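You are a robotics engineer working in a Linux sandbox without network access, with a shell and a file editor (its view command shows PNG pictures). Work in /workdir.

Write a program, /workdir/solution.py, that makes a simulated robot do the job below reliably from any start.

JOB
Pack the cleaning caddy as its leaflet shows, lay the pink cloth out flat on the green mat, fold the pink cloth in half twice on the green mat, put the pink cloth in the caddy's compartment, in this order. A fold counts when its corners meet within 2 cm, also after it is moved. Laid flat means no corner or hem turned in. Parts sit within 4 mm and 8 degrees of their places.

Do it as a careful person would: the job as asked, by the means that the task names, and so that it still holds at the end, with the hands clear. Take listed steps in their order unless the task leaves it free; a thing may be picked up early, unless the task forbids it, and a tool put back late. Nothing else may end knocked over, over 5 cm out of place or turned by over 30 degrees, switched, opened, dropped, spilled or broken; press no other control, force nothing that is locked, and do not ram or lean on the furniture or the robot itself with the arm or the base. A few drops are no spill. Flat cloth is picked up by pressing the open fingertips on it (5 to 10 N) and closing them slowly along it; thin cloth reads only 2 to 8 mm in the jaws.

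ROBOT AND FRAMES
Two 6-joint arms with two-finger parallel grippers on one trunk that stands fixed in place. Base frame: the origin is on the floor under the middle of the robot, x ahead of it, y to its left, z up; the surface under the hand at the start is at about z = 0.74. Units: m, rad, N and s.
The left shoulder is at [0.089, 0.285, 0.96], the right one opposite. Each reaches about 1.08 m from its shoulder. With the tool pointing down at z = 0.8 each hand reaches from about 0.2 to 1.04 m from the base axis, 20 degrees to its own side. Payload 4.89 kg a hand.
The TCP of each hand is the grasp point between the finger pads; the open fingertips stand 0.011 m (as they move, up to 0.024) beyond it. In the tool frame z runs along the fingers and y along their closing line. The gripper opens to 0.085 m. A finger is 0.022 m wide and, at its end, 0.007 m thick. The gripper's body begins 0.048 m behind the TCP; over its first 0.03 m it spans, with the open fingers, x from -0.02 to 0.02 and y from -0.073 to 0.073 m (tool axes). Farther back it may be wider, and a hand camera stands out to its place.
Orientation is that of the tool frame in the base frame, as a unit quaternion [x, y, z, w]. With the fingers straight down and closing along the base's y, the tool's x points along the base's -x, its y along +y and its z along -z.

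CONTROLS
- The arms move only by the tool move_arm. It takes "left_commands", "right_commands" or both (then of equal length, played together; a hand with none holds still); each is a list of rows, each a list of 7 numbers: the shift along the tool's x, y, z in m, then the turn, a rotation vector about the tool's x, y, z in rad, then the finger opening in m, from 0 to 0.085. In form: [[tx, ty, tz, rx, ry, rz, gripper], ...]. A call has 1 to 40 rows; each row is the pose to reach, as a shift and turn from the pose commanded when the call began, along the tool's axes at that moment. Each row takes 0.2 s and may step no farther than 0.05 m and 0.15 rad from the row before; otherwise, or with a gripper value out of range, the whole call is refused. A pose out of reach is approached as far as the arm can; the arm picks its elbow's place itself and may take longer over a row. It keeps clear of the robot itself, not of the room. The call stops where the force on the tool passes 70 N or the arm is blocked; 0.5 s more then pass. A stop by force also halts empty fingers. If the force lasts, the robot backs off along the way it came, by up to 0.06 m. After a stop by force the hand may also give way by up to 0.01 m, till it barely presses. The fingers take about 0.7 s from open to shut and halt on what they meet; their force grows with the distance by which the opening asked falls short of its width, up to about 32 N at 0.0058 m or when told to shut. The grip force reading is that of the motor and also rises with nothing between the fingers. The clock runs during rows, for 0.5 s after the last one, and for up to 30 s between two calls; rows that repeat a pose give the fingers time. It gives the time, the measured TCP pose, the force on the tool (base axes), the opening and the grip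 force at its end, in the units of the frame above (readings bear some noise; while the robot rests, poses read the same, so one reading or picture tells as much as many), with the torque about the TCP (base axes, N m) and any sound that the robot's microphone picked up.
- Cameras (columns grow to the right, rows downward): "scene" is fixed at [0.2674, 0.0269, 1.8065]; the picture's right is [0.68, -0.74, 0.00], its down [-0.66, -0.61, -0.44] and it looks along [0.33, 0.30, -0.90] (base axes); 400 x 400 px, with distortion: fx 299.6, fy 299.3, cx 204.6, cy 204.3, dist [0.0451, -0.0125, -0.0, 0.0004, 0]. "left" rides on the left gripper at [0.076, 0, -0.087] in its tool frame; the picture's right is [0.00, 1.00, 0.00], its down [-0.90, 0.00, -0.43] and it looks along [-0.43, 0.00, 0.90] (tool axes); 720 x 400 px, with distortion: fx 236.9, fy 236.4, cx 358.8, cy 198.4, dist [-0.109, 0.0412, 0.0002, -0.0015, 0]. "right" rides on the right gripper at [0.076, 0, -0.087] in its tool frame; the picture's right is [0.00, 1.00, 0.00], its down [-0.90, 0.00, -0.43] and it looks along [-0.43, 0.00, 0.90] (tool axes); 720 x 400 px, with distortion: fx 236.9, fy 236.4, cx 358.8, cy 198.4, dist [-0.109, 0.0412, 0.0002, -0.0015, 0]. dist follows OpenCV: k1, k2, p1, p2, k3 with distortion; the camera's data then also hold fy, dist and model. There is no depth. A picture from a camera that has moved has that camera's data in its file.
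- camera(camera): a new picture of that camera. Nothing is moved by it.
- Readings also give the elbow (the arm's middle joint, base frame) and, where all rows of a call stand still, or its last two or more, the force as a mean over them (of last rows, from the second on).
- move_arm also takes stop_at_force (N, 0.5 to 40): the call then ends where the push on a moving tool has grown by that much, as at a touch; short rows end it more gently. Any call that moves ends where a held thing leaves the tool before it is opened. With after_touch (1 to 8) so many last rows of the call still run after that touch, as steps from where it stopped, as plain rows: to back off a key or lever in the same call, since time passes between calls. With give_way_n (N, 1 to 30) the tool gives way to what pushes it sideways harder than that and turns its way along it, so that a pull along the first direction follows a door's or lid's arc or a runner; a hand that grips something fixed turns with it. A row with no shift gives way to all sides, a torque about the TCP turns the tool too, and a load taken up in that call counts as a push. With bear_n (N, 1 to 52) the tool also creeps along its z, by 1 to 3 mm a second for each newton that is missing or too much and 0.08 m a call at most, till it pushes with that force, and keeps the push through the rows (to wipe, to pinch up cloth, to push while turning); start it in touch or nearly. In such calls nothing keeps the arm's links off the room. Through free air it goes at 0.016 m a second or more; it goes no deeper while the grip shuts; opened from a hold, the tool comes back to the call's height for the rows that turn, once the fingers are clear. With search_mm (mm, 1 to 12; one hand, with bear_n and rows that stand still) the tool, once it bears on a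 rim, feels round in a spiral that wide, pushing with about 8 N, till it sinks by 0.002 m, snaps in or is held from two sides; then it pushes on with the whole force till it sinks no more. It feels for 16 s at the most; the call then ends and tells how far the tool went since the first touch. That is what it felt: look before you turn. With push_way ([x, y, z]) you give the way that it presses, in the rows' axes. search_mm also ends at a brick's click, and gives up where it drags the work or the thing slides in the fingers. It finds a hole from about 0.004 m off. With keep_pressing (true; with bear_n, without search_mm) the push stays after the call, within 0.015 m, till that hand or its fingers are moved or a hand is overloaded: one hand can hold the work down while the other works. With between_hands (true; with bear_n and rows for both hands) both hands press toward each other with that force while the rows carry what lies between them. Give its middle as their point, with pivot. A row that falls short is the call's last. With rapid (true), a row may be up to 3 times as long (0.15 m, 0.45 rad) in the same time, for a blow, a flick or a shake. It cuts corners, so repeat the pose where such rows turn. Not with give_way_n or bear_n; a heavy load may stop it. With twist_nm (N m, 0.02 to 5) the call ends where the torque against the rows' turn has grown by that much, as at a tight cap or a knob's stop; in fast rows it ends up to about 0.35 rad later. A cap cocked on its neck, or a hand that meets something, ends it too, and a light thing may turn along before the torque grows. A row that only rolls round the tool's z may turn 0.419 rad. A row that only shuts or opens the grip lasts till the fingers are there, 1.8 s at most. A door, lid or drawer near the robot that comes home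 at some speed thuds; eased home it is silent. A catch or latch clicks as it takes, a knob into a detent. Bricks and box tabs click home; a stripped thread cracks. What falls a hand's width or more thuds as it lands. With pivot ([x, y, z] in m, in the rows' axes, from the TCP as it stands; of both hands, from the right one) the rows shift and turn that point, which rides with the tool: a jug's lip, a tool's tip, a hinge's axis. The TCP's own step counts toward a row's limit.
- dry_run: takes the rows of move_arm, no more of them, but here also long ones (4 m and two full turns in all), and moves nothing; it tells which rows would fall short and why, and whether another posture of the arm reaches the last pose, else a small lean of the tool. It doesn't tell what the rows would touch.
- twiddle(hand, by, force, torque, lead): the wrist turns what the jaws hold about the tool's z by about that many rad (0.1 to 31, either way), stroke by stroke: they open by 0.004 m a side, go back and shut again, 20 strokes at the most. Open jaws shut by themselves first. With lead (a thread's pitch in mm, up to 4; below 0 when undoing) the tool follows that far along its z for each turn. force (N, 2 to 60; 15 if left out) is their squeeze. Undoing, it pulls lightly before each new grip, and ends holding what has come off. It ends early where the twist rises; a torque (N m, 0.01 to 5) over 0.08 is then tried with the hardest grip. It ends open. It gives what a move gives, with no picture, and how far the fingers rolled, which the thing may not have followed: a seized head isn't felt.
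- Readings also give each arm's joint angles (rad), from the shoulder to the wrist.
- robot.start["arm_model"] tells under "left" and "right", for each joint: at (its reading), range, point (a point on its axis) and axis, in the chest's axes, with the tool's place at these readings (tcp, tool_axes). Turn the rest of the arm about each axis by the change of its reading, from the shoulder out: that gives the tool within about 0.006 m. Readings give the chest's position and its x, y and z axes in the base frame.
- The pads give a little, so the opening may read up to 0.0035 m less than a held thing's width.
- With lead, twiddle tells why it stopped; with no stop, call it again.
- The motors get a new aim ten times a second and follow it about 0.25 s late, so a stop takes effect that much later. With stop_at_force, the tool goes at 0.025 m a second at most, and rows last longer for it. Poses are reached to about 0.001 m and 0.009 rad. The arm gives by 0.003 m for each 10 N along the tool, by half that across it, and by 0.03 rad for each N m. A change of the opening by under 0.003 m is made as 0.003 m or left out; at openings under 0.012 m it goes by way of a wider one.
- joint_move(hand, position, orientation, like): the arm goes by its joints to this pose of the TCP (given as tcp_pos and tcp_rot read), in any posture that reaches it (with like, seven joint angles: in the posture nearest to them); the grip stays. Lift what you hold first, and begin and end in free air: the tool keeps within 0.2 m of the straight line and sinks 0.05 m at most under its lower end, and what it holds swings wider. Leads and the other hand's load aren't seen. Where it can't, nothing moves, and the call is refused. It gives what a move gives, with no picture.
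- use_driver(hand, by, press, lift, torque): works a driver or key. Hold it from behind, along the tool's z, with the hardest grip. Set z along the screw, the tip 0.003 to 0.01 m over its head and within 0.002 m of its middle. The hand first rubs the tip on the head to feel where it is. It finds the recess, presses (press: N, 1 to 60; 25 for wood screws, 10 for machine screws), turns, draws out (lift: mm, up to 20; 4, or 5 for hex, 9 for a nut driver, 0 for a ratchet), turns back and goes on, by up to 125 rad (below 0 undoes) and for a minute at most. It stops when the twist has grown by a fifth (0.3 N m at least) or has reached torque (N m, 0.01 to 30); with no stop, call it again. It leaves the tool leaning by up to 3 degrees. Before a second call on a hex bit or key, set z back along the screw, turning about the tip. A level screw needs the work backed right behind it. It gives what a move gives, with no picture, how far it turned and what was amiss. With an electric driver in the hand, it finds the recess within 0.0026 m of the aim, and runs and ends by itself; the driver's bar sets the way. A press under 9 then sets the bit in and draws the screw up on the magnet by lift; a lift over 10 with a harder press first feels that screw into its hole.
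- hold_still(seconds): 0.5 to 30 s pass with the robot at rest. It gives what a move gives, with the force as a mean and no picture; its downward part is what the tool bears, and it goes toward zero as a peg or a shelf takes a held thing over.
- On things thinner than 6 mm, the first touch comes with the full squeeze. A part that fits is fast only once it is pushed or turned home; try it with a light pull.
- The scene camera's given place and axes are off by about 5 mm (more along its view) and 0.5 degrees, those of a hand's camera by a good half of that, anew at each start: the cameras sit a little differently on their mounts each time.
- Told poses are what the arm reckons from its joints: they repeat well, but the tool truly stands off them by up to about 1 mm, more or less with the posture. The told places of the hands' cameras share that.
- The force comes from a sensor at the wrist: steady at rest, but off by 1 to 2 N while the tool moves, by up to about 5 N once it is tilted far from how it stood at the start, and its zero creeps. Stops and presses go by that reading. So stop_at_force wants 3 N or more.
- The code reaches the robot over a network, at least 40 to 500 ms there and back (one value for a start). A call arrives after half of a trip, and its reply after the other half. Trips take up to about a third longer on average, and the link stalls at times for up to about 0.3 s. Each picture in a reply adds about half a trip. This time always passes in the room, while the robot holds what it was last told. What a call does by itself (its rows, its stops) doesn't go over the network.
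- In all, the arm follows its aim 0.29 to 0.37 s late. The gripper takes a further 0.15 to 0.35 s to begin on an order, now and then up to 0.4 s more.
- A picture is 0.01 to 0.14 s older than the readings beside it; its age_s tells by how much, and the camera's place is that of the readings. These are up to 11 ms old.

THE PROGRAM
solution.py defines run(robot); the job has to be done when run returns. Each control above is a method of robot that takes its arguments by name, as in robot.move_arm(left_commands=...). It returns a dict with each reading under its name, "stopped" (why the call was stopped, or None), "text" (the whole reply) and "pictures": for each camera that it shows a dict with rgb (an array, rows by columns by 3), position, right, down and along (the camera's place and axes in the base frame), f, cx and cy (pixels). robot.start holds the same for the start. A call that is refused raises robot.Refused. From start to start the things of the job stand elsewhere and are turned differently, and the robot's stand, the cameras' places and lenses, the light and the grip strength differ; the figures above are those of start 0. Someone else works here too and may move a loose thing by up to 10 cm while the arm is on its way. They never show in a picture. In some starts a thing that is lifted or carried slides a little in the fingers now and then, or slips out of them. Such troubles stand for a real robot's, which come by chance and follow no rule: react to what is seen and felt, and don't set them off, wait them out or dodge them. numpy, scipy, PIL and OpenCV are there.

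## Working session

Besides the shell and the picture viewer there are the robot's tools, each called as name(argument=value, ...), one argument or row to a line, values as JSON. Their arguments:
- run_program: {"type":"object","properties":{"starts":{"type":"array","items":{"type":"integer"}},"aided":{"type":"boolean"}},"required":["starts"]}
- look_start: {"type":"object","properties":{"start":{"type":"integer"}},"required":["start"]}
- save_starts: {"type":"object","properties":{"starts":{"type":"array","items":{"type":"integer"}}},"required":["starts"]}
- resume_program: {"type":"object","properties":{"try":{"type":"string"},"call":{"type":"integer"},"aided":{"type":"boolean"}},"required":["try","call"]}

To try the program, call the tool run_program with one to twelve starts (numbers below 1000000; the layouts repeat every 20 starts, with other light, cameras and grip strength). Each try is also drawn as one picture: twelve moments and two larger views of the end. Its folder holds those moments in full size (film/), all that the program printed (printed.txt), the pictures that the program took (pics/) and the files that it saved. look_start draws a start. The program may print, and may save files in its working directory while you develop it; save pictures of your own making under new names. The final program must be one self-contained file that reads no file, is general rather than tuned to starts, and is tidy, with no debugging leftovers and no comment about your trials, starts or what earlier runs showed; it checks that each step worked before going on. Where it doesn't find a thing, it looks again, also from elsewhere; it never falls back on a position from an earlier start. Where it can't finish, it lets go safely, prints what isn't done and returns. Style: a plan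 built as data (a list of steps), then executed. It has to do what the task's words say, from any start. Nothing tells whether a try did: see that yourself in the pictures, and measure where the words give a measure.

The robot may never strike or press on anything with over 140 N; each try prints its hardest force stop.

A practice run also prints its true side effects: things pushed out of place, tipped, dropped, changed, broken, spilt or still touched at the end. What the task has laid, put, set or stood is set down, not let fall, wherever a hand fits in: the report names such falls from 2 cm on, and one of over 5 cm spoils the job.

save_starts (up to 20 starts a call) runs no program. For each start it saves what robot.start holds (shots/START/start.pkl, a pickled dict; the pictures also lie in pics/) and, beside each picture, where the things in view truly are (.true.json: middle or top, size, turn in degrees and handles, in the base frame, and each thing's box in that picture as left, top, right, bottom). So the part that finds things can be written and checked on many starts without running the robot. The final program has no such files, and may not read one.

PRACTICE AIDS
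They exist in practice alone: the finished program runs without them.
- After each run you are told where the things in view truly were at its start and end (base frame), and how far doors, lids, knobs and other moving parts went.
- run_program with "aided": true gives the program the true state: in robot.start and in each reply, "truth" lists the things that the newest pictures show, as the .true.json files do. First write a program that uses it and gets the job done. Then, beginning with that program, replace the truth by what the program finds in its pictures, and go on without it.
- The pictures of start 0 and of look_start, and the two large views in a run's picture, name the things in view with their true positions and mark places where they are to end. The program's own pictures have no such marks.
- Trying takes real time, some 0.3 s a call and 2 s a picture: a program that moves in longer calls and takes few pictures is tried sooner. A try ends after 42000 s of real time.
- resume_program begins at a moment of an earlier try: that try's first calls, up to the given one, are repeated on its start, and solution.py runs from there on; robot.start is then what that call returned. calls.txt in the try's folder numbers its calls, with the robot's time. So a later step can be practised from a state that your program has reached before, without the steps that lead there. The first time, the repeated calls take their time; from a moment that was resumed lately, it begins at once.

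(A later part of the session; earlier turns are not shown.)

```bash
cd /workdir; cat dev/h_outline.py dev/i_cloth.py
```

```text
# ---------------------------------------------------------------- seeing the cloth

CLOTH = 0.294
CLOTH_PAINT = (332, 20, 0.25)
Tip = namedtuple('Tip', 'xy out angle')


def cloth_mask(view, points):
    red, green = view.colour[..., 0], view.colour[..., 1]
    near = cv2.dilate((view.paint(*CLOTH_PAINT) * view.clear > 0.5).astype(np.uint8), np.ones((5, 5)))
    return ndimage.binary_opening(view.sample((red - green) / (red + green) * near, points) > 0.12, iterations=2)


class Outline:
    """The cloth's outline at some height, as points 2 mm apart, counter-clockwise."""

    def __init__(self, view, grid, mask, z):
        line = ndimage.gaussian_filter1d(grid.outline(mask), 1.5, axis=0, mode='wrap')
        line = np.r_[line, line[:1]]
        run = np.r_[0, np.cumsum(np.linalg.norm(np.diff(line, axis=0), axis=1))]
        self.line = np.stack([np.interp(np.arange(0, run[-1], 0.002), run, column) for column in line.T], 1)
        moments = cv2.moments((1000 * self.line).astype(np.float32))
        self.area = moments['m00'] / 1e6
        self.middle = np.array([moments['m10'], moments['m01']]) / moments['m00'] / 1000
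        beyond = self.line + 0.008 * np.array([unit(p - self.middle) for p in self.line])
        self.whole = view.sample(view.clear, np.c_[beyond, np.full(len(beyond), z)][None]).min() > 0.5

    def tips(self):
        """The outline's convex bends, and points along its plain stretches: where each points, and what angle it encloses."""
        def step(count):
            return np.roll(self.line, -count, 0)

        def enclosed(ahead, behind):
            return np.arctan2(cross2(ahead, behind), (ahead * behind).sum(1)) % (2 * np.pi)

        bend = enclosed(step(10) - self.line, step(-10) - self.line)
        ahead, behind = step(19) - step(3), step(-19) - step(-3)
        angle = enclosed(ahead, behind)
        peaks = (bend == ndimage.minimum_filter1d(bend, 17, mode='wrap')) & (bend < np.radians(152)) & (angle < np.radians(155))
        plain = ~ndimage.maximum_filter1d(peaks, 29, mode='wrap') & (np.arange(len(peaks)) % 12 == 0) & (angle < np.radians(195))
        return [Tip(self.line[i], heading(angle_of(ahead[i]) + angle[i] / 2 + np.pi), angle[i]) for i in np.flatnonzero(peaks | plain)]

    def frame(self):
        """The corners of the four-sided figure that fits the outline, and how far the two stray from each other."""
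        corners = cv2.boxPoints(cv2.minAreaRect((1000 * self.line).astype(np.float32))).astype(float) / 1000
        if cross2(corners[1] - corners[0], corners[2] - corners[1]) < 0:
            corners = corners[::-1]
        for _ in range(2):
            borders = np.linspace(corners, np.roll(corners, -1, 0), 60)
            side = np.linalg.norm(self.line[:, None, None] - borders, axis=-1).min(1).argmin(1)
            if np.bincount(side, minlength=4).min() < 8:
                return corners, np.inf
            lines = [cv2.fitLine((1000 * self.line[side == k][3:-3]).astype(np.float32), cv2.DIST_HUBER, 0, 0.01, 0.01).reshape(2, 2)
                     for k in range(4)]
            corners = np.array([p + d * cross2(q - p, e) / (cross2(d, e) + 1e-9)
                                for (d, p), (e, q) in zip(lines[-1:] + lines, lines)], float) / 1000
        borders = np.linspace(corners, np.roll(corners, -1, 0), 100).reshape(-1, 2)
        gaps = np.linalg.norm(self.line[:, None] - borders, axis=-1)
        return corners, max(gaps.min(0).max(), gaps.min(1).max())


def spot_cloth(view, z=MAT_Z + 0.003):
    grid = Grid(view.on_level(view.centre, z)[0], 0.42, 0.001)
    mask = cloth_mask(view, grid.points(z))
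    if mask.sum() * grid.cell ** 2 < 0.005:
        return None
    return Outline(view, grid, mask, z)


def free_width(view, front, left):
    """Where the free stretch of mat that begins at `left` ends on the right."""
    grid = Grid((front + 0.19, left - 0.38), np.array([0.17, 0.18]), 0.002)
    points = grid.points(MAT_Z)
    free = (view.sample(view.paint(146, 28, 0.13), points) > 0.5) | ndimage.binary_dilation(cloth_mask(view, points), iterations=8)
    taken = ndimage.binary_opening(~free & (view.sample(view.clear, points) > 0.9), iterations=2).any(0)
    return np.max(grid.xy[0, taken, 1], initial=grid.low[1])


# ---------------------------------------------------------------- handling the cloth

Spot = namedtuple('Spot', 'xy out flip opening')
Spot.yaw = property(lambda spot: wrap(angle_of(spot.out) + spot.flip))
Release = namedtuple('Release', 'xy belief')


class Zone:
    """The free part of the mat, in which the cloth is worked."""

    def __init__(self, front, back, right, left):
        self.front, self.back, self.right, self.left = front, back, right, left
        self.middle = np.array([front + 0.18, (right + left) / 2])


def tip_pose(rig, hand, tip, turn, opening=0.0):
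    """The way point that has the fingertips at `tip`, with the tool leaned outward as far as the reach needs."""
    out = unit(at(tip[:2] - rig.arms[hand].points[0, :2], 0))
    turns = Rot.from_rotvec(np.arange(0, 0.9, 0.06)[:, None] * np.cross(out, UP)) * turn
    positions = tip - turns.apply(UP) * tip_reach(opening)
    best = int(np.argmax(rig.arms[hand].solve(positions + 0.008 * out, turns)[1]))
    return positions[best], turns[best], opening


def tip_of(rig, hand):
    return rig.position(hand) + rig.turn(hand).apply(UP) * tip_reach(rig.width(hand))


def leeway(bench, ways):
    """The least gap, to the room or between the arms, along these ways; negative if they leave the reach."""
    rig = bench.rig
    count = len(next(iter(ways.values())))
    poses = rig.trace({hand: ways.get(hand, [(rig.position(hand), None, None)] * count) for hand in HANDS}, step=0.06, spin=0.25)
    balls, gaps = [], []
    for hand, way in poses.items():
        centres, radii, reached = body_balls(rig, hand, np.array([p for p, _, _ in way[1:]]),
                                             Rot.concatenate([r for _, r, _ in way[1:]]), 0.04)
        balls.append((centres, radii))
        gaps.append(np.where(reached, bench.room.clearance(centres, radii) + 0.008, -1.0).min())
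    (left, left_radii), (right, right_radii) = balls
    return min(*gaps, (np.linalg.norm(left[:, :, None] - right[:, None], axis=-1) - left_radii[:, None] - right_radii).min())


def wrist_allows(hand, *yaws):
    return all(-2.9 < SIDE[hand] * yaw < 2.45 for yaw in yaws)


def aside(bench, hand):
    """Where a hand waits, out of the other's way and view."""
    zone = bench.zone
    return at((min(zone.front - 0.04, 0.42), zone.left + 0.22 if hand == 'left' else zone.right - 0.1), 1.06), down(), OPEN


def raised(rig, hand, z=0.9):
    return at(rig.position(hand), max(rig.position(hand)[2], z)), None, None


def see_cloth(bench, above=None, height=0.3, z=MAT_Z + 0.003):
    """The cloth's whole outline: from straight `above` a point if one is given, else from over the zone."""
    rig, zone = bench.rig, bench.zone
    eyes = [] if above is None else [(above, height, -0.15)]
    eyes += [(zone.middle + shift, 0.46, 0.0) for shift in ((-0.07, 0), (0.05, 0), (-0.15, 0), (-0.07, 0.22), (-0.07, -0.15))]
    for xy, rise, pitch in eyes:
        turn = down(0, pitch)
        tcp = at(xy, MAT_Z + rise) - turn.apply(CAMERA)
        way = tip_pose(rig, 'left', tcp + turn.apply(UP) * tip_reach(OPEN), turn, OPEN)
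        waiting = raised(rig, 'left') if rig.position('right')[1] > zone.middle[1] - 0.06 else way
        rig.follow({'left': [raised(rig, 'left'), waiting, way], 'right': [raised(rig, 'right')] + [aside(bench, 'right')] * 2})
        bench.view = bench.look()
        outline = spot_cloth(bench.view, z)
        record(bench, outline)
        if outline and outline.whole:
            return outline
    raise Trouble('the cloth is not to be seen whole')


def find_zone(bench):
    """Measures the free stretch of mat beside the caddy."""
    front, left = bench.corner[0], bench.caddy.place(Caddy.HALF * [[-1, -1], [1, -1]])[:, 1].min()
    back = min(bench.room.boards_x, front + 0.41)
    bench.zone = Zone(front, back, left - 0.46, left)
    see_cloth(bench)
    bench.zone = Zone(front, back, np.clip(free_width(bench.view, front, left), left - 0.5, left - 0.36), left)
    log('zone', vars(bench.zone))


def pinch_ways(bench, spots):
    """Way points down to just over the cloth; a hand that has no spot goes aside."""
    ways = {hand: [aside(bench, hand)] * 3 for hand in HANDS}
    for hand, spot in spots.items():
        ways[hand] = [(at(spot.xy - [back, 0], MAT_Z + rise + tip_reach(spot.opening)), down(spot.yaw), spot.opening)
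                      for back, rise in ((0.03, 0.1), (0, 0.04), (0, 0.007))]
    return ways


def holding(rig, hands=HANDS, least=0.0012):
    return [hand for hand in hands if rig.grip[hand] == 0 and least < rig.width(hand) < 0.016]


def let_go(rig, hands, opening=0.04):
    rig.fingers(hands, [opening])
    rig.follow({hand: [(rig.position(hand) - 0.07 * rig.turn(hand).apply(UP), None, None)] for hand in hands})


def pinch(bench, spots):
    """Pinches the cloth up at these spots; a hand that gets no firm hold tries again a little farther in."""
    rig, empty = bench.rig, dict(spots)
    bench.spots = spots
    stopped = rig.follow(pinch_ways(bench, spots))
    for attempt in range(4):
        if stopped:
            break
        rig.send({hand: [[0, 0, 0, 0, 0, 0, opening] for opening in [spot.opening] * 2 + list(np.linspace(spot.opening, 0.012, 4)) + [0, 0]]
                  for hand, spot in empty.items()}, bear_n=7)
        note_pinch(bench, empty, attempt)
        empty = {hand: spot._replace(xy=spot.xy - 0.004 * spot.out, opening=spot.opening + 0.005)
                 for hand, spot in empty.items() if not holding(rig, [hand], 0.00215)}
        if not empty:
            return
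        rig.fingers(list(empty), [0.015])
        rig.follow({hand: [(rig.position(hand) + 0.025 * UP, None, None)] for hand in empty})
        stopped = rig.follow({hand: pinch_ways(bench, empty)[hand][1:] for hand in empty}, rest=2)
    let_go(rig, list(spots))
    raise Trouble('the fingers have missed the cloth')


def carry(rig, ways, **options):
    """Moves the hands that hold the cloth, and checks that they still hold it."""
    stopped = rig.follow(ways, **options)
    if len(holding(rig, ways)) < len(ways):
        raise Trouble('the cloth has slipped from the fingers')
    if stopped and 'stop_at_force' not in options:
        raise Trouble(stopped)


def laying_way(rig, hand, end, way, yaw, stations):
    """Way points along `way` to `end`; each station tells how far back and how high the fingertips are, and how the tool leans."""
    axis = np.cross(UP, at(way, 0))
    return [tip_pose(rig, hand, at(end - back * way, MAT_Z + rise), Rot.from_rotvec(lean * axis) * down(yaw))
            for back, rise, lean in stations]


def dragging(length, run):
    """Stations that sweep the lower end of a cloth, hanging `length` low, back along the mat and draw the rest out after it."""
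    return (run, length + 0.025, 0), (run - 0.1, length - 0.035, 0), (0, 0.007, 0)


def trail(bench, hand):
    """Lets the cloth hang from the hand that holds it and trails it out across the zone. Returns where it was let go."""
    rig, zone, plans = bench.rig, bench.zone, []
    ends = np.array([[zone.front + 0.06, zone.left + 0.01], [zone.back - 0.04, zone.right + 0.07]])
    here, yaw_now = tip_of(rig, hand), yaw_of(rig.turn(hand))
    for start, end in (ends, ends[::-1]):
        yaw = wrap(angle_of(end - start) + bench.spots[hand].flip)
        way = [tip_pose(rig, hand, at(here + share * (at(zone.middle, 0) - here), max(here[2], MAT_Z + rise)),
                        down(yaw_now + share * (yaw - yaw_now))) for share, rise in ((0, 0.05), (0.9, 0.37))]
        way += laying_way(rig, hand, end, unit(end - start), yaw, dragging(0.375, np.linalg.norm(end - start)))
        gap = leeway(bench, {hand: way, OTHER[hand]: [aside(bench, OTHER[hand])] * len(way)})
        plans.append((min(gap, 0.005) + wrist_allows(hand, yaw) - 0.001 * abs(yaw - yaw_now), way, end))
    _, way, end = max(plans, key=lambda plan: plan[0])
    log('   lanes', [round(p[0], 4) for p in plans])
    carry(rig, {hand: way[:3]}, step=0.04, rest=5)
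    note_hang(bench, [hand])
    carry(rig, {hand: way[3:]}, step=0.03)
    show(bench, 'laid')
    let_go(rig, [hand])
    return {hand: end}


def lay_down(bench):
    """Frees the hands after a mishap; what one still holds of the cloth is trailed out. Returns where that was let go."""
    rig = bench.rig
    kept = holding(rig)[:1]
    free = [hand for hand in HANDS if hand not in kept]
    rig.fingers(free, [0.04])
    rig.follow({hand: [raised(rig, hand), aside(bench, hand)] for hand in free})
    try:
        return trail(bench, *kept) if kept else {}
    except Trouble:
        let_go(rig, kept)
        return {}


# ---------------------------------------------------------------- laying the cloth flat

def spot_at(tip, flip):
    """Where and how to pinch the cloth at a tip of its outline."""
    return Spot(tip.xy - np.interp(np.degrees(tip.angle), [50, 75, 100, 140], [0.026, 0.023, 0.023, 0.02]) * tip.out, tip.out, flip, 0.04)


def plan_pick(bench, tip):
    """The spot at which one hand can best pinch the cloth by this tip, or None."""
    plans = []
    for hand, flip in itertools.product(HANDS, (0, np.pi)):
        spots = {hand: spot_at(tip, flip)}
        if wrist_allows(hand, spots[hand].yaw):
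            gap = leeway(bench, pinch_ways(bench, spots))
            if gap > 0:
                plans.append((min(gap, 0.01) - 0.002 * abs(spots[hand].yaw), spots))
    return max(plans, key=lambda plan: plan[0])[1:] if plans else None


def pick_and_trail(bench, spots):
    pinch(bench, spots)
    return trail(bench, *spots)


def plan_spread(bench, outline, first, second):
    """How both hands can lift the cloth by these two tips and turn it to face the robot, or None."""
    rig, zone, plans = bench.rig, bench.zone, []
    for tips in (dict(zip(HANDS, pair)) for pair in ((first, second), (second, first))):
        places = {hand: spot_at(tips[hand], 0).xy for hand in HANDS}
        chord, middle = places['left'] - places['right'], (places['left'] + places['right']) / 2
        swing, span = wrap(np.pi / 2 - angle_of(chord)), max(np.linalg.norm(chord) - 0.03, 0.17)
        way = np.sign(cross2(chord, outline.middle - middle))
        if abs(swing) > 2.0:
            continue
        for flips in itertools.product((0, np.pi), repeat=2):
            spots = {hand: spot_at(tips[hand], flip) for hand, flip in zip(HANDS, flips)}
            yaws = {hand: spots[hand].yaw + swing + wrap(SIDE[hand] * (2 - way) * np.pi / 4 - angle_of(tips[hand].out) - swing)
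                    for hand in HANDS}
            if not all(wrist_allows(hand, spots[hand].yaw, yaws[hand]) for hand in HANDS):
                continue
            ways, lift = pinch_ways(bench, spots), {hand: [] for hand in HANDS}
            for hand, (share, rise) in itertools.product(HANDS, ((0, 0.05), (0.25, 0.15), (0.6, 0.26), (1, 0.33))):
                xy = (middle + share * (zone.middle - [0.03 * way, 0] - middle)
                      + SIDE[hand] * heading(angle_of(chord) + share * swing) * (span + (0.02 if not share else 0)) / 2)
                lift[hand].append(tip_pose(rig, hand, at(xy, MAT_Z + rise), down(spots[hand].yaw + share * (yaws[hand] - spots[hand].yaw))))
            gap = leeway(bench, {hand: ways[hand] + lift[hand] for hand in HANDS})
            if gap > 0:
                effort = abs(swing) + 0.5 * sum(abs(spots[hand].yaw) + abs(yaws[hand]) for hand in HANDS)
                plans.append((min(gap, 0.01) - 0.002 * effort, spots, lift, yaws, way))
    return max(plans, key=lambda plan: plan[0])[1:] if plans else None


def spread(bench, spots, lift, yaws, way):
    """Holds the cloth up taut between both hands and draws it out on the mat. Returns where it was let go."""
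    rig, zone = bench.rig, bench.zone
    pinch(bench, spots)
    carry(rig, lift, step=0.04)
    carry(rig, {hand: [(np.array([x, zone.middle[1] + SIDE[hand] * 0.185, z]), None, None)]
                for hand in HANDS for x, _, z in [rig.position(hand)]}, step=0.0025, stop_at_force=4)
    span = np.linalg.norm(tip_of(rig, 'left') - tip_of(rig, 'right'))
    log('   span %.3f way %d' % (span, way))
    if span > 0.35:
        raise Trouble('the hands hold opposite corners')
    start, end = (zone.front - 0.06, zone.back - 0.04) if way > 0 else (zone.back + 0.04, zone.front + 0.04)
    ends = {hand: np.array([end, zone.middle[1] + SIDE[hand] * (span / 2 - 0.004)]) for hand in HANDS}
    stations = dragging(np.interp(span, [0.27, 0.3], [0.255, 0.235]), abs(end - start))
    lay = {hand: laying_way(rig, hand, ends[hand], np.array([way, 0]), yaws[hand], stations) for hand in HANDS}
    log('   lay leeway %.4f' % leeway(bench, lay))
    carry(rig, {hand: lay[hand][:1] for hand in HANDS}, step=0.025, rest=5)
    note_hang(bench, spots)
    carry(rig, {hand: lay[hand][1:] for hand in HANDS}, step=0.03)
    show(bench, 'laid')
    let_go(rig, HANDS)
    return ends


def plan_shove(bench, outline):
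    """How one hand can press on the middle of a cloth that lies off the middle of the zone, or None."""
    if np.linalg.norm(outline.middle - bench.zone.middle) > 0.06:
        return plan_pick(bench, Tip(outline.middle + [0.01, 0], heading(0), np.pi))
    return None


def shove(bench, spots):
    """Slides the cloth to the middle of the zone under the fingertips."""
    rig, (hand,) = bench.rig, spots
    ways = pinch_ways(bench, spots)
    rig.follow({each: way[:2] for each, way in ways.items()})
    rig.go(hand, ways[hand][2][0] - 0.006 * UP, step=0.005, stop_at_force=3)
    rig.go(hand, at(bench.zone.middle - [0.03, 0], rig.position(hand)[2]), step=0.02, bear_n=5)
    let_go(rig, [hand])
    return {}


def lies_flat(outline):
    corners, stray = outline.frame()
    sides = np.linalg.norm(corners - np.roll(corners, 1, 0), axis=1)
    log('   flat? sides', sides.round(3), 'stray %.3f area %.3f' % (stray, outline.area / CLOTH ** 2))
    return stray < 0.012 and np.abs(sides - CLOTH).max() < 0.015


def corner_beliefs(outline, tips, releases):
    """How surely each tip is one of the cloth's own corners: by its shape, and by how the cloth last hung."""
    places, angles = np.array([tip.xy for tip in tips]), np.degrees([tip.angle for tip in tips])
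    beliefs = np.interp(np.linalg.norm(places - outline.middle, axis=1), [0.08, 0.17], [0.4, 0.75])
    if releases:
        offsets, single = places - releases[0].xy, len(releases) == 1
        drops = np.linalg.norm(offsets, axis=1) if single else np.abs(cross2(unit(releases[1].xy - releases[0].xy), offsets))
        beliefs += np.interp(drops.max() - drops, [0.025, 0.06], [1, 0]) * np.interp(drops, [0.17, 0.24], [0, 1]) * (0.95 - beliefs)
        for release in releases:
            near = np.linalg.norm(places - release.xy, axis=1) < 0.05
            beliefs[near] = np.interp(drops.max(), [0.3, 0.345], [0.2, 0.9]) if single else 0.3 + 0.45 * release.belief
    return beliefs * np.interp(angles, [55, 80, 96, 106, 125, 150], [0.85, 1, 1, 0.5, 0.15, 0])


def spread_worth(outline, first, second, belief, other_belief):
    """The chance of a gain from lifting the cloth by a believed corner and a second point of the outline."""
    chord, share = second.xy - first.xy, outline.area / CLOTH ** 2
    span = np.linalg.norm(chord)
    longest = outline.line[np.argmax(np.linalg.norm(outline.line - first.xy, axis=1))] - first.xy
    diagonal = unit(longest) if np.linalg.norm(longest) > 0.34 else -first.out
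    slant, other_slant = np.degrees(np.arccos(np.clip([unit(chord) @ diagonal, unit(chord) @ second.out], -1, 1)))
    neighbour = (other_belief * np.interp(span, [0.245, 0.278, 0.305, 0.32], [0, 1, 1, 0]) * np.interp(share, [0.45, 0.62], [0.4, 1])
                 * np.interp([slant, other_slant], [15, 33, 57, 75], [0, 1, 1, 0]).prod())
    flank = (np.interp(span, [0.18, 0.25, 0.325, 0.35], [0, 0.55, 0.55, 0]) * np.interp(slant, [5, 16, 35, 55, 70], [0, 0.8, 1, 1, 0])
             * np.interp(np.degrees(second.angle), [140, 175], [1, 0.9]) * np.interp(np.linalg.norm(longest), [0.3, 0.345], [0.4, 1])
             * np.interp(share, [0.6, 0.75], [1, 0.6]))
    if 0.42 < share < 0.55 and slant > 40 and np.linalg.norm(longest) > 0.38:
        return 0.0
    return belief * max(neighbour, flank)


def next_move(bench, outline, releases, afresh):
    """The most promising move that the arms can make: its routine, its plan and the belief in each hand's tip."""
    tips = outline.tips()
    beliefs = corner_beliefs(outline, tips, releases)
    anchor = releases[0].xy if len(releases) == 1 else outline.middle
    remoteness = np.array([np.linalg.norm(tip.xy - anchor) for tip in tips])
    choices = [(0.17 + 0.1 * beliefs[i] - 0.4 * (remoteness.max() - remoteness[i]) - 0.01 * tip.angle, (i,)) for i, tip in enumerate(tips)]
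    if not afresh:
        choices += [(spread_worth(outline, tips[i], tips[j], beliefs[i], beliefs[j]), (i, j))
                    for i, j in itertools.permutations(range(len(tips)), 2)]
    for rank, (worth, taken) in enumerate(sorted(choices, reverse=True)):
        chosen = [tips[i] for i in taken]
        plan = plan_pick(bench, *chosen) if len(taken) == 1 else plan_spread(bench, outline, *chosen)
        if plan:
            note_choice(bench, tips, beliefs, taken, worth)
            held = {hand: beliefs[min(taken, key=lambda i: np.linalg.norm(tips[i].xy - spot.xy))] for hand, spot in plan[0].items()}
            return (pick_and_trail if len(taken) == 1 else spread), plan, held
        log('   no way for', taken, round(worth, 2))
        plan = plan_shove(bench, outline) if rank == 0 else None
        if plan:
            return shove, plan, {}
    raise Trouble('no part of the cloth is within reach')


def lay_flat(bench, let_go_at=()):
    """Lifts and lays the cloth till it lies flat: what hangs lowest is a corner, and two neighbouring corners open it."""
    releases, idle, best = [Release(xy, 0.5) for xy in let_go_at], 0, 0.0
    for _ in range(ROUNDS):
        outline = see_cloth(bench)
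        if lies_flat(outline):
            return
        idle = 0 if outline.area > best + 0.004 else idle + 1
        best = max(best, outline.area)
        routine, plan, held = next_move(bench, outline, releases, idle >= (2 if best < 0.7 * CLOTH ** 2 else 4))
        log('   MOVE', routine.__name__)
        try:
            places = routine(bench, *plan)
        except Trouble as trouble:
            log('TROUBLE', trouble)
            places = lay_down(bench)
        releases = [Release(xy, held.get(hand, 0.5)) for hand, xy in places.items()]
        if len(places) < 2:
            best = 0.0
    raise Trouble('the cloth does not come to lie flat')
```

```bash
cd /workdir; cat dev/c_sight.py dev/d_items.py dev/f_bench.py
```

```text
# ---------------------------------------------------------------- seeing the bench

MAT_RGB = np.array([0.375, 0.5, 0.43], np.float32)


class View(Picture):
    """A picture of the left hand's camera, with its colours set right by the mat and the gripper masked out."""

    def __init__(self, data, tcp, turn, opening, mat_rgb=None):
        super().__init__(data)
        raw = cv2.GaussianBlur(self.rgb.astype(np.float32), (0, 0), 0.6) + 1
        red, blue = raw[..., 0] / raw[..., 1], raw[..., 2] / raw[..., 1]
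        mat = (red > 0.55) & (red < 0.85) & (blue > red) & (blue < 1.0) & (raw[..., 1] > 45)
        self.mat_rgb = np.median(raw[mat], axis=0) if mat.mean() > 0.06 or mat_rgb is None else mat_rgb
        self.colour = (raw * MAT_RGB / self.mat_rgb).astype(np.float32)
        self.hue, self.saturation, self.light = np.moveaxis(cv2.cvtColor(self.colour, cv2.COLOR_RGB2HSV), -1, 0)
        self.clear = self.past_gripper(tcp, turn, opening)

    def past_gripper(self, tcp, turn, opening):
        """1 where the view is not blocked by the gripper."""
        rows, columns = self.rgb.shape[:2]
        pixels = np.stack(np.meshgrid(np.arange(1.5, columns, 4), np.arange(1.5, rows, 4)), -1)
        rays = self.rays(pixels)
        rays /= np.linalg.norm(rays, axis=1, keepdims=True)
        own, radii = hand_balls(opening)
        centres = tcp + turn.apply(own) - self.position
        ahead = (own[:, 2] > -0.08)
        along = rays @ centres[ahead].T
        blocked = ((centres[ahead] ** 2).sum(1) - along ** 2 < (radii[ahead] + 0.003) ** 2).any(1)
        return cv2.resize(1 - blocked.reshape(pixels.shape[:2]).astype(np.float32), (columns, rows))

    def paint(self, hue, spread, least):
        """How much each pixel shows a colour of this hue and at least this saturation, from 0 to 1."""
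        off = np.abs((self.hue - hue + 180) % 360 - 180)
        return (np.clip(0.5 + (spread - off) / (0.6 * spread), 0, 1) * np.clip(0.5 + (self.saturation - least) / (0.5 * least), 0, 1)
                * np.clip(self.light / 0.03 - 1.5, 0, 1)).astype(np.float32)

    def mat(self):
        return self.paint(146, 28, 0.13) * (self.saturation < 0.42) * (self.light > 0.24)


def mat_bounds(view):
    """The mat's front and left edge and the foot of the leaflet behind the caddy, or None."""
    grid = Grid((0.7, 0.15), np.array([0.5, 0.75]), 0.002)
    mat = view.sample(view.mat() * view.clear, grid.points(MAT_Z)) > 0.5
    x, y = grid.xy[:, 0, 0], grid.xy[0, :, 1]
    along, across = x[mat.sum(1) * grid.cell > 0.25], y[mat.sum(0) * grid.cell > 0.1]
    if not len(along) or not len(across):
        return None
    behind = x[mat[:, np.abs(y - across.max() + 0.27) < 0.17].sum(1) * grid.cell > 0.12]
    return (along.min(), across.max(), behind.max()) if len(behind) else None


def spot_caddy(view):
    """The caddy's rough place: where a grey slab of its size has mat all around it."""
    grid = Grid((0.7, 0.4), 0.48, 0.004)
    points = grid.points(MAT_Z + 0.02)
    seen = view.sample(view.clear, points)
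    mat = view.sample(view.mat(), points) * seen
    grey = view.sample(((view.light < 0.62) & (view.saturation < 0.3)).astype(np.float32), points) * seen * (1 - mat)
    stamp = Grid((0, 0), 0.24, grid.cell)
    best = (0.0, None)
    for yaw in np.radians(np.arange(-40, 41, 2.5)):
        outside = (np.abs(Caddy((0, 0), yaw).own(stamp.xy)) - Caddy.HALF).max(-1)
        inner, outer = [(band / band.sum()).astype(np.float32) for band in (outside < -0.002, (outside > 0.004) & (outside < 0.022))]
        score = (cv2.filter2D(grey - mat, -1, inner, borderType=cv2.BORDER_CONSTANT)
                 + cv2.filter2D(mat - 0.5 * grey, -1, outer, borderType=cv2.BORDER_CONSTANT))
        if score.max() > best[0]:
            best = (score.max(), Caddy(grid.xy[np.unravel_index(np.argmax(score), score.shape)], yaw))
    return best[1] if best[0] > 1.0 else None


def caddy_edges(view, caddy, reach):
    """Where the caddy's sides border on the mat: rows of pixel column and row, height, axis and side."""
    green = np.ascontiguousarray(view.colour[..., 1] - view.colour[..., 0])
    mat, offsets, found = view.mat() * view.clear, np.arange(-reach - 0.004, reach + 0.004, 0.00025), []
    for axis, side in [(a, s) for a in (0, 1) for s in (-1, 1)]:
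        z = MAT_Z if side * caddy.own(view.position)[axis] > Caddy.HALF[axis] else Caddy.RIM_Z
        along = np.arange(0.012 - Caddy.HALF[1 - axis], Caddy.HALF[1 - axis] - 0.011, 0.006)
        own = np.zeros((len(along), len(offsets), 2))
        own[..., axis], own[..., 1 - axis] = side * (Caddy.HALF[axis] + offsets), along[:, None]
        points = np.dstack([caddy.place(own), np.full(own.shape[:2], z)])
        profile = ndimage.gaussian_filter1d(view.sample(green, points), 1, axis=0)
        rise = ndimage.gaussian_filter1d(profile, 3, axis=1, order=1)
        rows, peak = np.arange(len(along)), 16 + np.argmax(rise[:, 16:-16], axis=1)
        on_mat, grey = view.sample(mat, points), view.sample(view.clear * (view.light < 0.62), points)
        good = ((on_mat[rows, peak + 10] > 0.6) & (on_mat[rows, peak - 12] < 0.4) & (grey[rows, peak - 12] > 0.9)
                & (np.abs(profile[rows, peak - 12]) < 0.05) & (peak > 16) & (peak < len(offsets) - 17))
        found += [(*pixel, z, axis, side) for pixel in view.project(points[rows, peak])[good]]
    return np.array(found).reshape(-1, 5)


def edge_misses(view, caddy, edges, mount=np.zeros(6)):
    """By how many pixels, roughly, the edges lie off the caddy's sides, if the camera sits off by `mount`."""
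    turn = view.axes @ Rot.from_rotvec(mount[:3]).as_matrix() @ view.axes.T
    origin, rays = view.position + view.axes @ mount[3:], view.rays(edges[:, :2]) @ turn.T
    depth = (edges[:, 2] - origin[2]) / rays[:, 2]
    own = caddy.own(origin + rays * depth[:, None])
    axis = edges[:, 3].astype(int)
    return (edges[:, 4] * own[np.arange(len(own)), axis] - Caddy.HALF[axis]) * view.focal[0] / depth


def fit_caddy(views, caddy, calibrate=False):
    """The caddy's exact place from these views, or None if they do not show it near its assumed place.

    With `calibrate` the camera's seat on the gripper is fitted too; it is returned, and the views are corrected by it.
    """
    mount = Rot.identity(), np.zeros(3)
    for reach in (0.016, 0.005, 0.003):
        edges = [(view, caddy_edges(view, caddy, reach)) for view in views]
        edges = [(view, rows) for view, rows in edges if len(rows)]
        if not edges:
            return None

        def misses(p):
            seat = p[3:] if calibrate else np.zeros(6)
            moved = Caddy(caddy.middle + p[:2], caddy.yaw + p[2])
            return np.concatenate([edge_misses(view, moved, rows, seat) for view, rows in edges]
                                  + [p[:3] * [30, 30, 5], seat * np.repeat([100, 200], 3)])

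        fit = least_squares(misses, np.zeros(9 if calibrate else 3), loss='cauchy', f_scale=150 * reach, x_scale=1e-3)
        caddy = Caddy(caddy.middle + fit.x[:2], caddy.yaw + fit.x[2])
        if calibrate:
            step = Rot.from_rotvec(fit.x[3:6]), fit.x[6:]
            mount = mount[0] * step[0], mount[1] + mount[0].apply(step[1])
            for view in views:
                remount(view, *step)
    axes = np.concatenate([rows[:, 3] for _, rows in edges])
    agreeing = np.abs(fit.fun[:len(axes)]) < 1.0
    if min((agreeing & (axes == 0)).sum(), (agreeing & (axes == 1)).sum()) < 10:
        return None
    return (caddy, mount) if calibrate else caddy


# ---------------------------------------------------------------- seeing the things to pack

Item = namedtuple('Item', 'name well paint grips bands')
Item.radius = property(lambda item: max(radius for _, radius, _ in item.bands))
Item.height = property(lambda item: item.bands[-1][0])
COLOURED, PLAIN = 1, 2

# As the leaflet shows them: the well's place in the caddy, the colour (hue, spread, least saturation),
# the heights to grip at and the shape (top, radius and look of each band, from the foot up).
ITEMS = (
    Item('alcohol bottle', (0.066, 0.130), (215, 20, 0.36), (0.058,),
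         ((0.008, 0.0165, PLAIN), (0.063, 0.017, COLOURED), (0.07, 0.0165, PLAIN), (0.083, 0.009, COLOURED),
          (0.098, 0.003, COLOURED))),
    Item('contact cleaner can', (0.066, 0.072), (2, 13, 0.36), (0.07, 0.085),
         ((0.079, 0.0185, COLOURED), (0.081, 0.019, PLAIN), (0.103, 0.0163, COLOURED))),
    Item('swab tube', (0.0, 0.130), (126, 12, 0.26), (0.065, 0.08),
         ((0.005, 0.014, PLAIN), (0.073, 0.0147, COLOURED), (0.079, 0.015, PLAIN), (0.089, 0.016, COLOURED))),
    Item('flux pen', (0.0, 0.072), (50, 13, 0.36), (0.075, 0.1),
         ((0.011, 0.0085, PLAIN), (0.091, 0.0085, COLOURED), (0.118, 0.006, PLAIN))),
    Item('grease pot', (-0.066, 0.130), (268, 22, 0.2), (0.055,),
         ((0.004, 0.0205, PLAIN), (0.033, 0.0205, COLOURED), (0.039, 0.0205, PLAIN), (0.049, 0.022, COLOURED))),
    Item('solder tube', (-0.066, 0.072), (26, 11, 0.36), (0.065, 0.08),
         ((0.005, 0.0105, PLAIN), (0.071, 0.011, COLOURED), (0.077, 0.011, PLAIN), (0.086, 0.0115, COLOURED))),
)


def shape_of(item, foot, axis=UP):
    return Cylinder(foot, axis, item.radius, item.height)


class Matcher:
    """Compares the outline that an item would have in some pose with a view."""

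    def __init__(self, view, item, around):
        self.view, self.item = view, item
        paint = view.paint(*item.paint)
        rims = np.concatenate(self.rims(around))
        size = np.array(paint.shape[::-1])
        margin = 0.35 * np.ptp(np.clip(rims, 0, size), axis=0).max() + 8
        self.low = np.clip(rims.min(0) - margin, 0, size - 2).astype(int)
        high = np.clip(rims.max(0) + margin, self.low + 2, size).astype(int)
        self.zoom = int(np.clip(360 / (high - self.low).max(), 1, 6))

        def crop(layer):
            return cv2.resize(layer[self.low[1]:high[1], self.low[0]:high[0]].astype(np.float32), None, fx=self.zoom, fy=self.zoom)

        mat = (1 - paint) * view.mat()
        other = 1 - paint - mat
        self.clear, self.paint = crop(view.clear), crop(paint * view.clear)
        self.worth = {COLOURED: crop((paint - mat - 0.25 * other) * view.clear),
                      PLAIN: crop((0.4 * other - mat - 0.4 * paint) * view.clear)}

    def rims(self, shape):
        """The pixels of the lower and upper rim of each band."""
        first = unit(np.cross(shape.axis, [0.6, 0.7, 0.3]))
        angles = np.linspace(0, 2 * np.pi, 24, endpoint=False)[:, None]
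        ring = np.cos(angles) * first + np.sin(angles) * np.cross(shape.axis, first)
        bottoms = (0,) + tuple(band[0] for band in self.item.bands)
        return self.view.project([np.concatenate([shape.foot + z * shape.axis + radius * ring for z in (bottom, top)])
                                  for bottom, (top, radius, _) in zip(bottoms, self.item.bands)])

    def looks(self, shape):
        """Which band's look each pixel would show, the nearer bands drawn over the farther."""
        drawn = np.zeros(self.clear.shape, np.uint8)
        eye = (self.view.position - shape.foot) @ shape.axis
        for (top, _, look), rim in sorted(zip(self.item.bands, self.rims(shape)), key=lambda pair: -abs(eye - pair[0][0])):
            corners = np.clip(((rim - self.low + 0.5) * self.zoom - 0.5) * 16, -1e6, 1e6).astype(np.int32)
            cv2.fillConvexPoly(drawn, cv2.convexHull(corners), look, cv2.LINE_8, 4)
        return drawn

    def score(self, shape):
        drawn = self.looks(shape)
        return float(sum(worth[drawn == look].sum() for look, worth in self.worth.items()))

    def agreement(self, shape):
        """How well the item's colour in the view and in the drawing overlap, from 0 to 1."""
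        drawn = self.looks(shape) == COLOURED
        return float(self.paint[drawn].sum() / (self.clear[drawn].sum() + self.paint[~drawn].sum() + 20 * self.zoom ** 2))

    def fit(self, posed, count, step=0.008):
        """The best of the shapes posed(p), where p holds `count` lengths that begin at zero."""
        moves = np.array([move for move in itertools.product((-1, 0, 1), repeat=count) if 0 < np.count_nonzero(move) < 3])
        best, score = np.zeros(count), self.score(posed(np.zeros(count)))
        for _ in range(40):
            scores = [self.score(posed(best + step * move)) for move in moves]
            if max(scores) > score:
                best, score = best + step * moves[np.argmax(scores)], max(scores)
            elif step > 0.0003:
                step /= 2
            else:
                break
        return posed(best)


def standing(item, xy, z):
    return lambda p: shape_of(item, at(xy + p, z))


def lying(item, xy, z, angle):
    def posed(p):
        axis = at(heading(angle + 2 * p[2] / item.height), 0)
        return shape_of(item, at(xy + p[:2], z + item.radius) - axis * item.height / 2, axis)
    return posed


def spot_item(view, item, floor_at):
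    """The item's pose if this view shows it, else None; floor_at(xy) is the height of what it could stand on there."""
    patches = cv2.morphologyEx((view.paint(*item.paint) * view.clear > 0.6).astype(np.uint8), cv2.MORPH_CLOSE, np.ones((5, 5)))
    _, _, stats, middles = cv2.connectedComponentsWithStats(cv2.morphologyEx(patches, cv2.MORPH_OPEN, np.ones((3, 3))))
    best = (0.5, None)
    for index in 1 + np.argsort(-stats[1:, cv2.CC_STAT_AREA])[:4]:
        xy = view.on_level(middles[index], MAT_Z + item.height / 2)[0]
        floor = floor_at(xy)
        scale = view.focal[0] / np.linalg.norm(at(xy, MAT_Z + item.height / 2) - view.position)
        if floor is not None and stats[index, cv2.CC_STAT_AREA] > (0.009 * scale) ** 2:
            best = max(best, refit(view, item, shape_of(item, at(xy, floor))), key=lambda pair: pair[0])
        if best[0] > 0.75:
            break
    return best[1]


def refit(view, item, shape, step=0.008):
    """How well the item fits the view when standing near this place, and where it stands then."""
    shape = Matcher(view, item, shape).fit(standing(item, shape.foot[:2], shape.foot[2]), 2, step)
    return Matcher(view, item, shape).agreement(shape), shape


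# ---------------------------------------------------------------- knowing the bench

PARKED = {'left': (0.42, 0.32, 1.1), 'right': (0.45, -0.3, 1.05)}

# Lookouts: the TCP's shift from the mat's front left corner, its height, yaw and pitch.
LOOKOUTS = (((0.1, -0.28), 1.1, 0.0, 0.1), ((0.12, -0.48), 1.08, 0.0, 0.0), ((0.2, -0.3), 1.06, -1.3, -0.4),
            ((0.15, -0.45), 1.06, 1.2, 0.0), ((0.05, -0.18), 1.04, -0.4, -0.1))

# Close views of the caddy from all sides, by which the camera is calibrated: the same, from the caddy's middle.
CLOSE_VIEWS = (((0.0, 0.0), 0.9, 0.0, 0.0), ((-0.02, 0.02), 0.9, -1.57, -0.6), ((-0.08, 0.0), 0.92, -2.5, -0.2),
               ((-0.04, -0.02), 0.92, 1.2, 0.1))


class Bench:
    """What the robot has seen of the bench."""

    def __init__(self, rig):
        self.rig = rig
        self.mount = Rot.identity(), np.zeros(3)
        self.mat_rgb = self.corner = self.room = self.zone = self.view = self.cloth = self.spots = None
        self.packed = set()

    @property
    def caddy(self):
        return self.room.things['caddy']

    def look(self):
        rig = self.rig
        data = rig.robot.camera(camera='left')['pictures']['left']
        view = View(data, rig.position('left'), rig.turn('left'), rig.width('left'), self.mat_rgb)
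        remount(view, *self.mount)
        self.mat_rgb = view.mat_rgb
        return view

    def views(self, origin, lookouts, load=None):
        """Yields a view from each of the lookouts that the left hand can get to."""
        for shift, z, yaw, pitch in lookouts:
            try:
                travel(self.rig, self.room, 'left', at(origin + shift, z), down(yaw, pitch), OPEN if load is None else None, load)
            except NoWay:
                continue
            yield self.look()

    def floor_at(self, xy):
        """The height of what a thing would stand on here, or None off the mat's part within reach."""
        if not (self.corner[0] - 0.05 < xy[0] < self.room.boards_x + 0.04 and self.corner[1] - 0.82 < xy[1] < self.corner[1] + 0.04):
            return None
        return MAT_Z

    def note_items(self, view):
        """Notes the loose items that this view shows and returns their names."""
        seen = {item.name: spot_item(view, item, self.floor_at) for item in ITEMS if item.name not in self.packed}
        seen = {name: shape for name, shape in seen.items() if shape is not None}
        self.room.things.update(seen)
        return set(seen)

    def hidden(self, view, name):
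        """Whether another item stands between the camera and this one."""
        shape = self.room.things[name]
        sight = np.linspace(view.position, shape.foot + shape.axis * shape.length / 2, 40)
        return any(self.room.things[item.name].distance(sight).min() < 0.006
                   for item in ITEMS if item.name != name and item.name in self.room.things)

    def note_caddy(self, view, anywhere=False):
        """Notes the caddy's place if this view shows it: near where it was or, in a wide view, anywhere."""
        rough = spot_caddy(view) if anywhere else self.caddy
        caddy = rough and fit_caddy([view], rough)
        if caddy:
            self.room.things['caddy'] = caddy
            self.room.things.update({item.name: self.seat_of(item) for item in ITEMS if item.name in self.packed})
        return bool(caddy)

    def seat_of(self, item):
        return shape_of(item, at(self.caddy.place(item.well), Caddy.FLOOR_Z))

    def find_caddy(self, load=None):
        if not any(self.note_caddy(view, anywhere=True) for view in self.views(self.corner, LOOKOUTS, load)):
            raise Trouble('the caddy is not to be seen')

    def find_items(self, names):
        missing = set(names)
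        for view in self.views(self.corner, LOOKOUTS if missing else ()):
            missing -= self.note_items(view)
            if not missing:
                break
        return missing


def survey(bench):
    """Finds the mat, the caddy and the items, and calibrates the camera on the caddy."""
    rig = bench.rig
    for shift, pitch in (((0, 0, 0), 0.25), ((-0.04, -0.1, 0.06), 0.15), ((0.06, 0.0, 0.08), 0.05)):
        rig.follow({'left': [(np.add(PARKED['left'], shift), down(0, pitch), OPEN)], 'right': [(PARKED['right'], down(), OPEN)]})
        view = bench.look()
        bounds = mat_bounds(view)
        if bounds:
            break
    else:
        raise Trouble('the mat is not to be seen')
    bench.corner = np.array(bounds[:2])
    bench.room = Room(bounds[1] + 0.021, bounds[2] - 0.03)
    bench.note_items(view)
    bench.find_caddy()
    bench.room.boards_x = max(bench.room.boards_x, bench.caddy.middle[0] + Caddy.HALF[0] + 0.01)
    bench.find_items(item.name for item in ITEMS if item.name not in bench.room.things)
    fitted = fit_caddy(list(bench.views(bench.caddy.middle, CLOSE_VIEWS)), bench.caddy, calibrate=True)
    if not fitted:
        raise Trouble('the caddy is not where it was seen')
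    bench.room.things['caddy'], bench.mount = fitted
```

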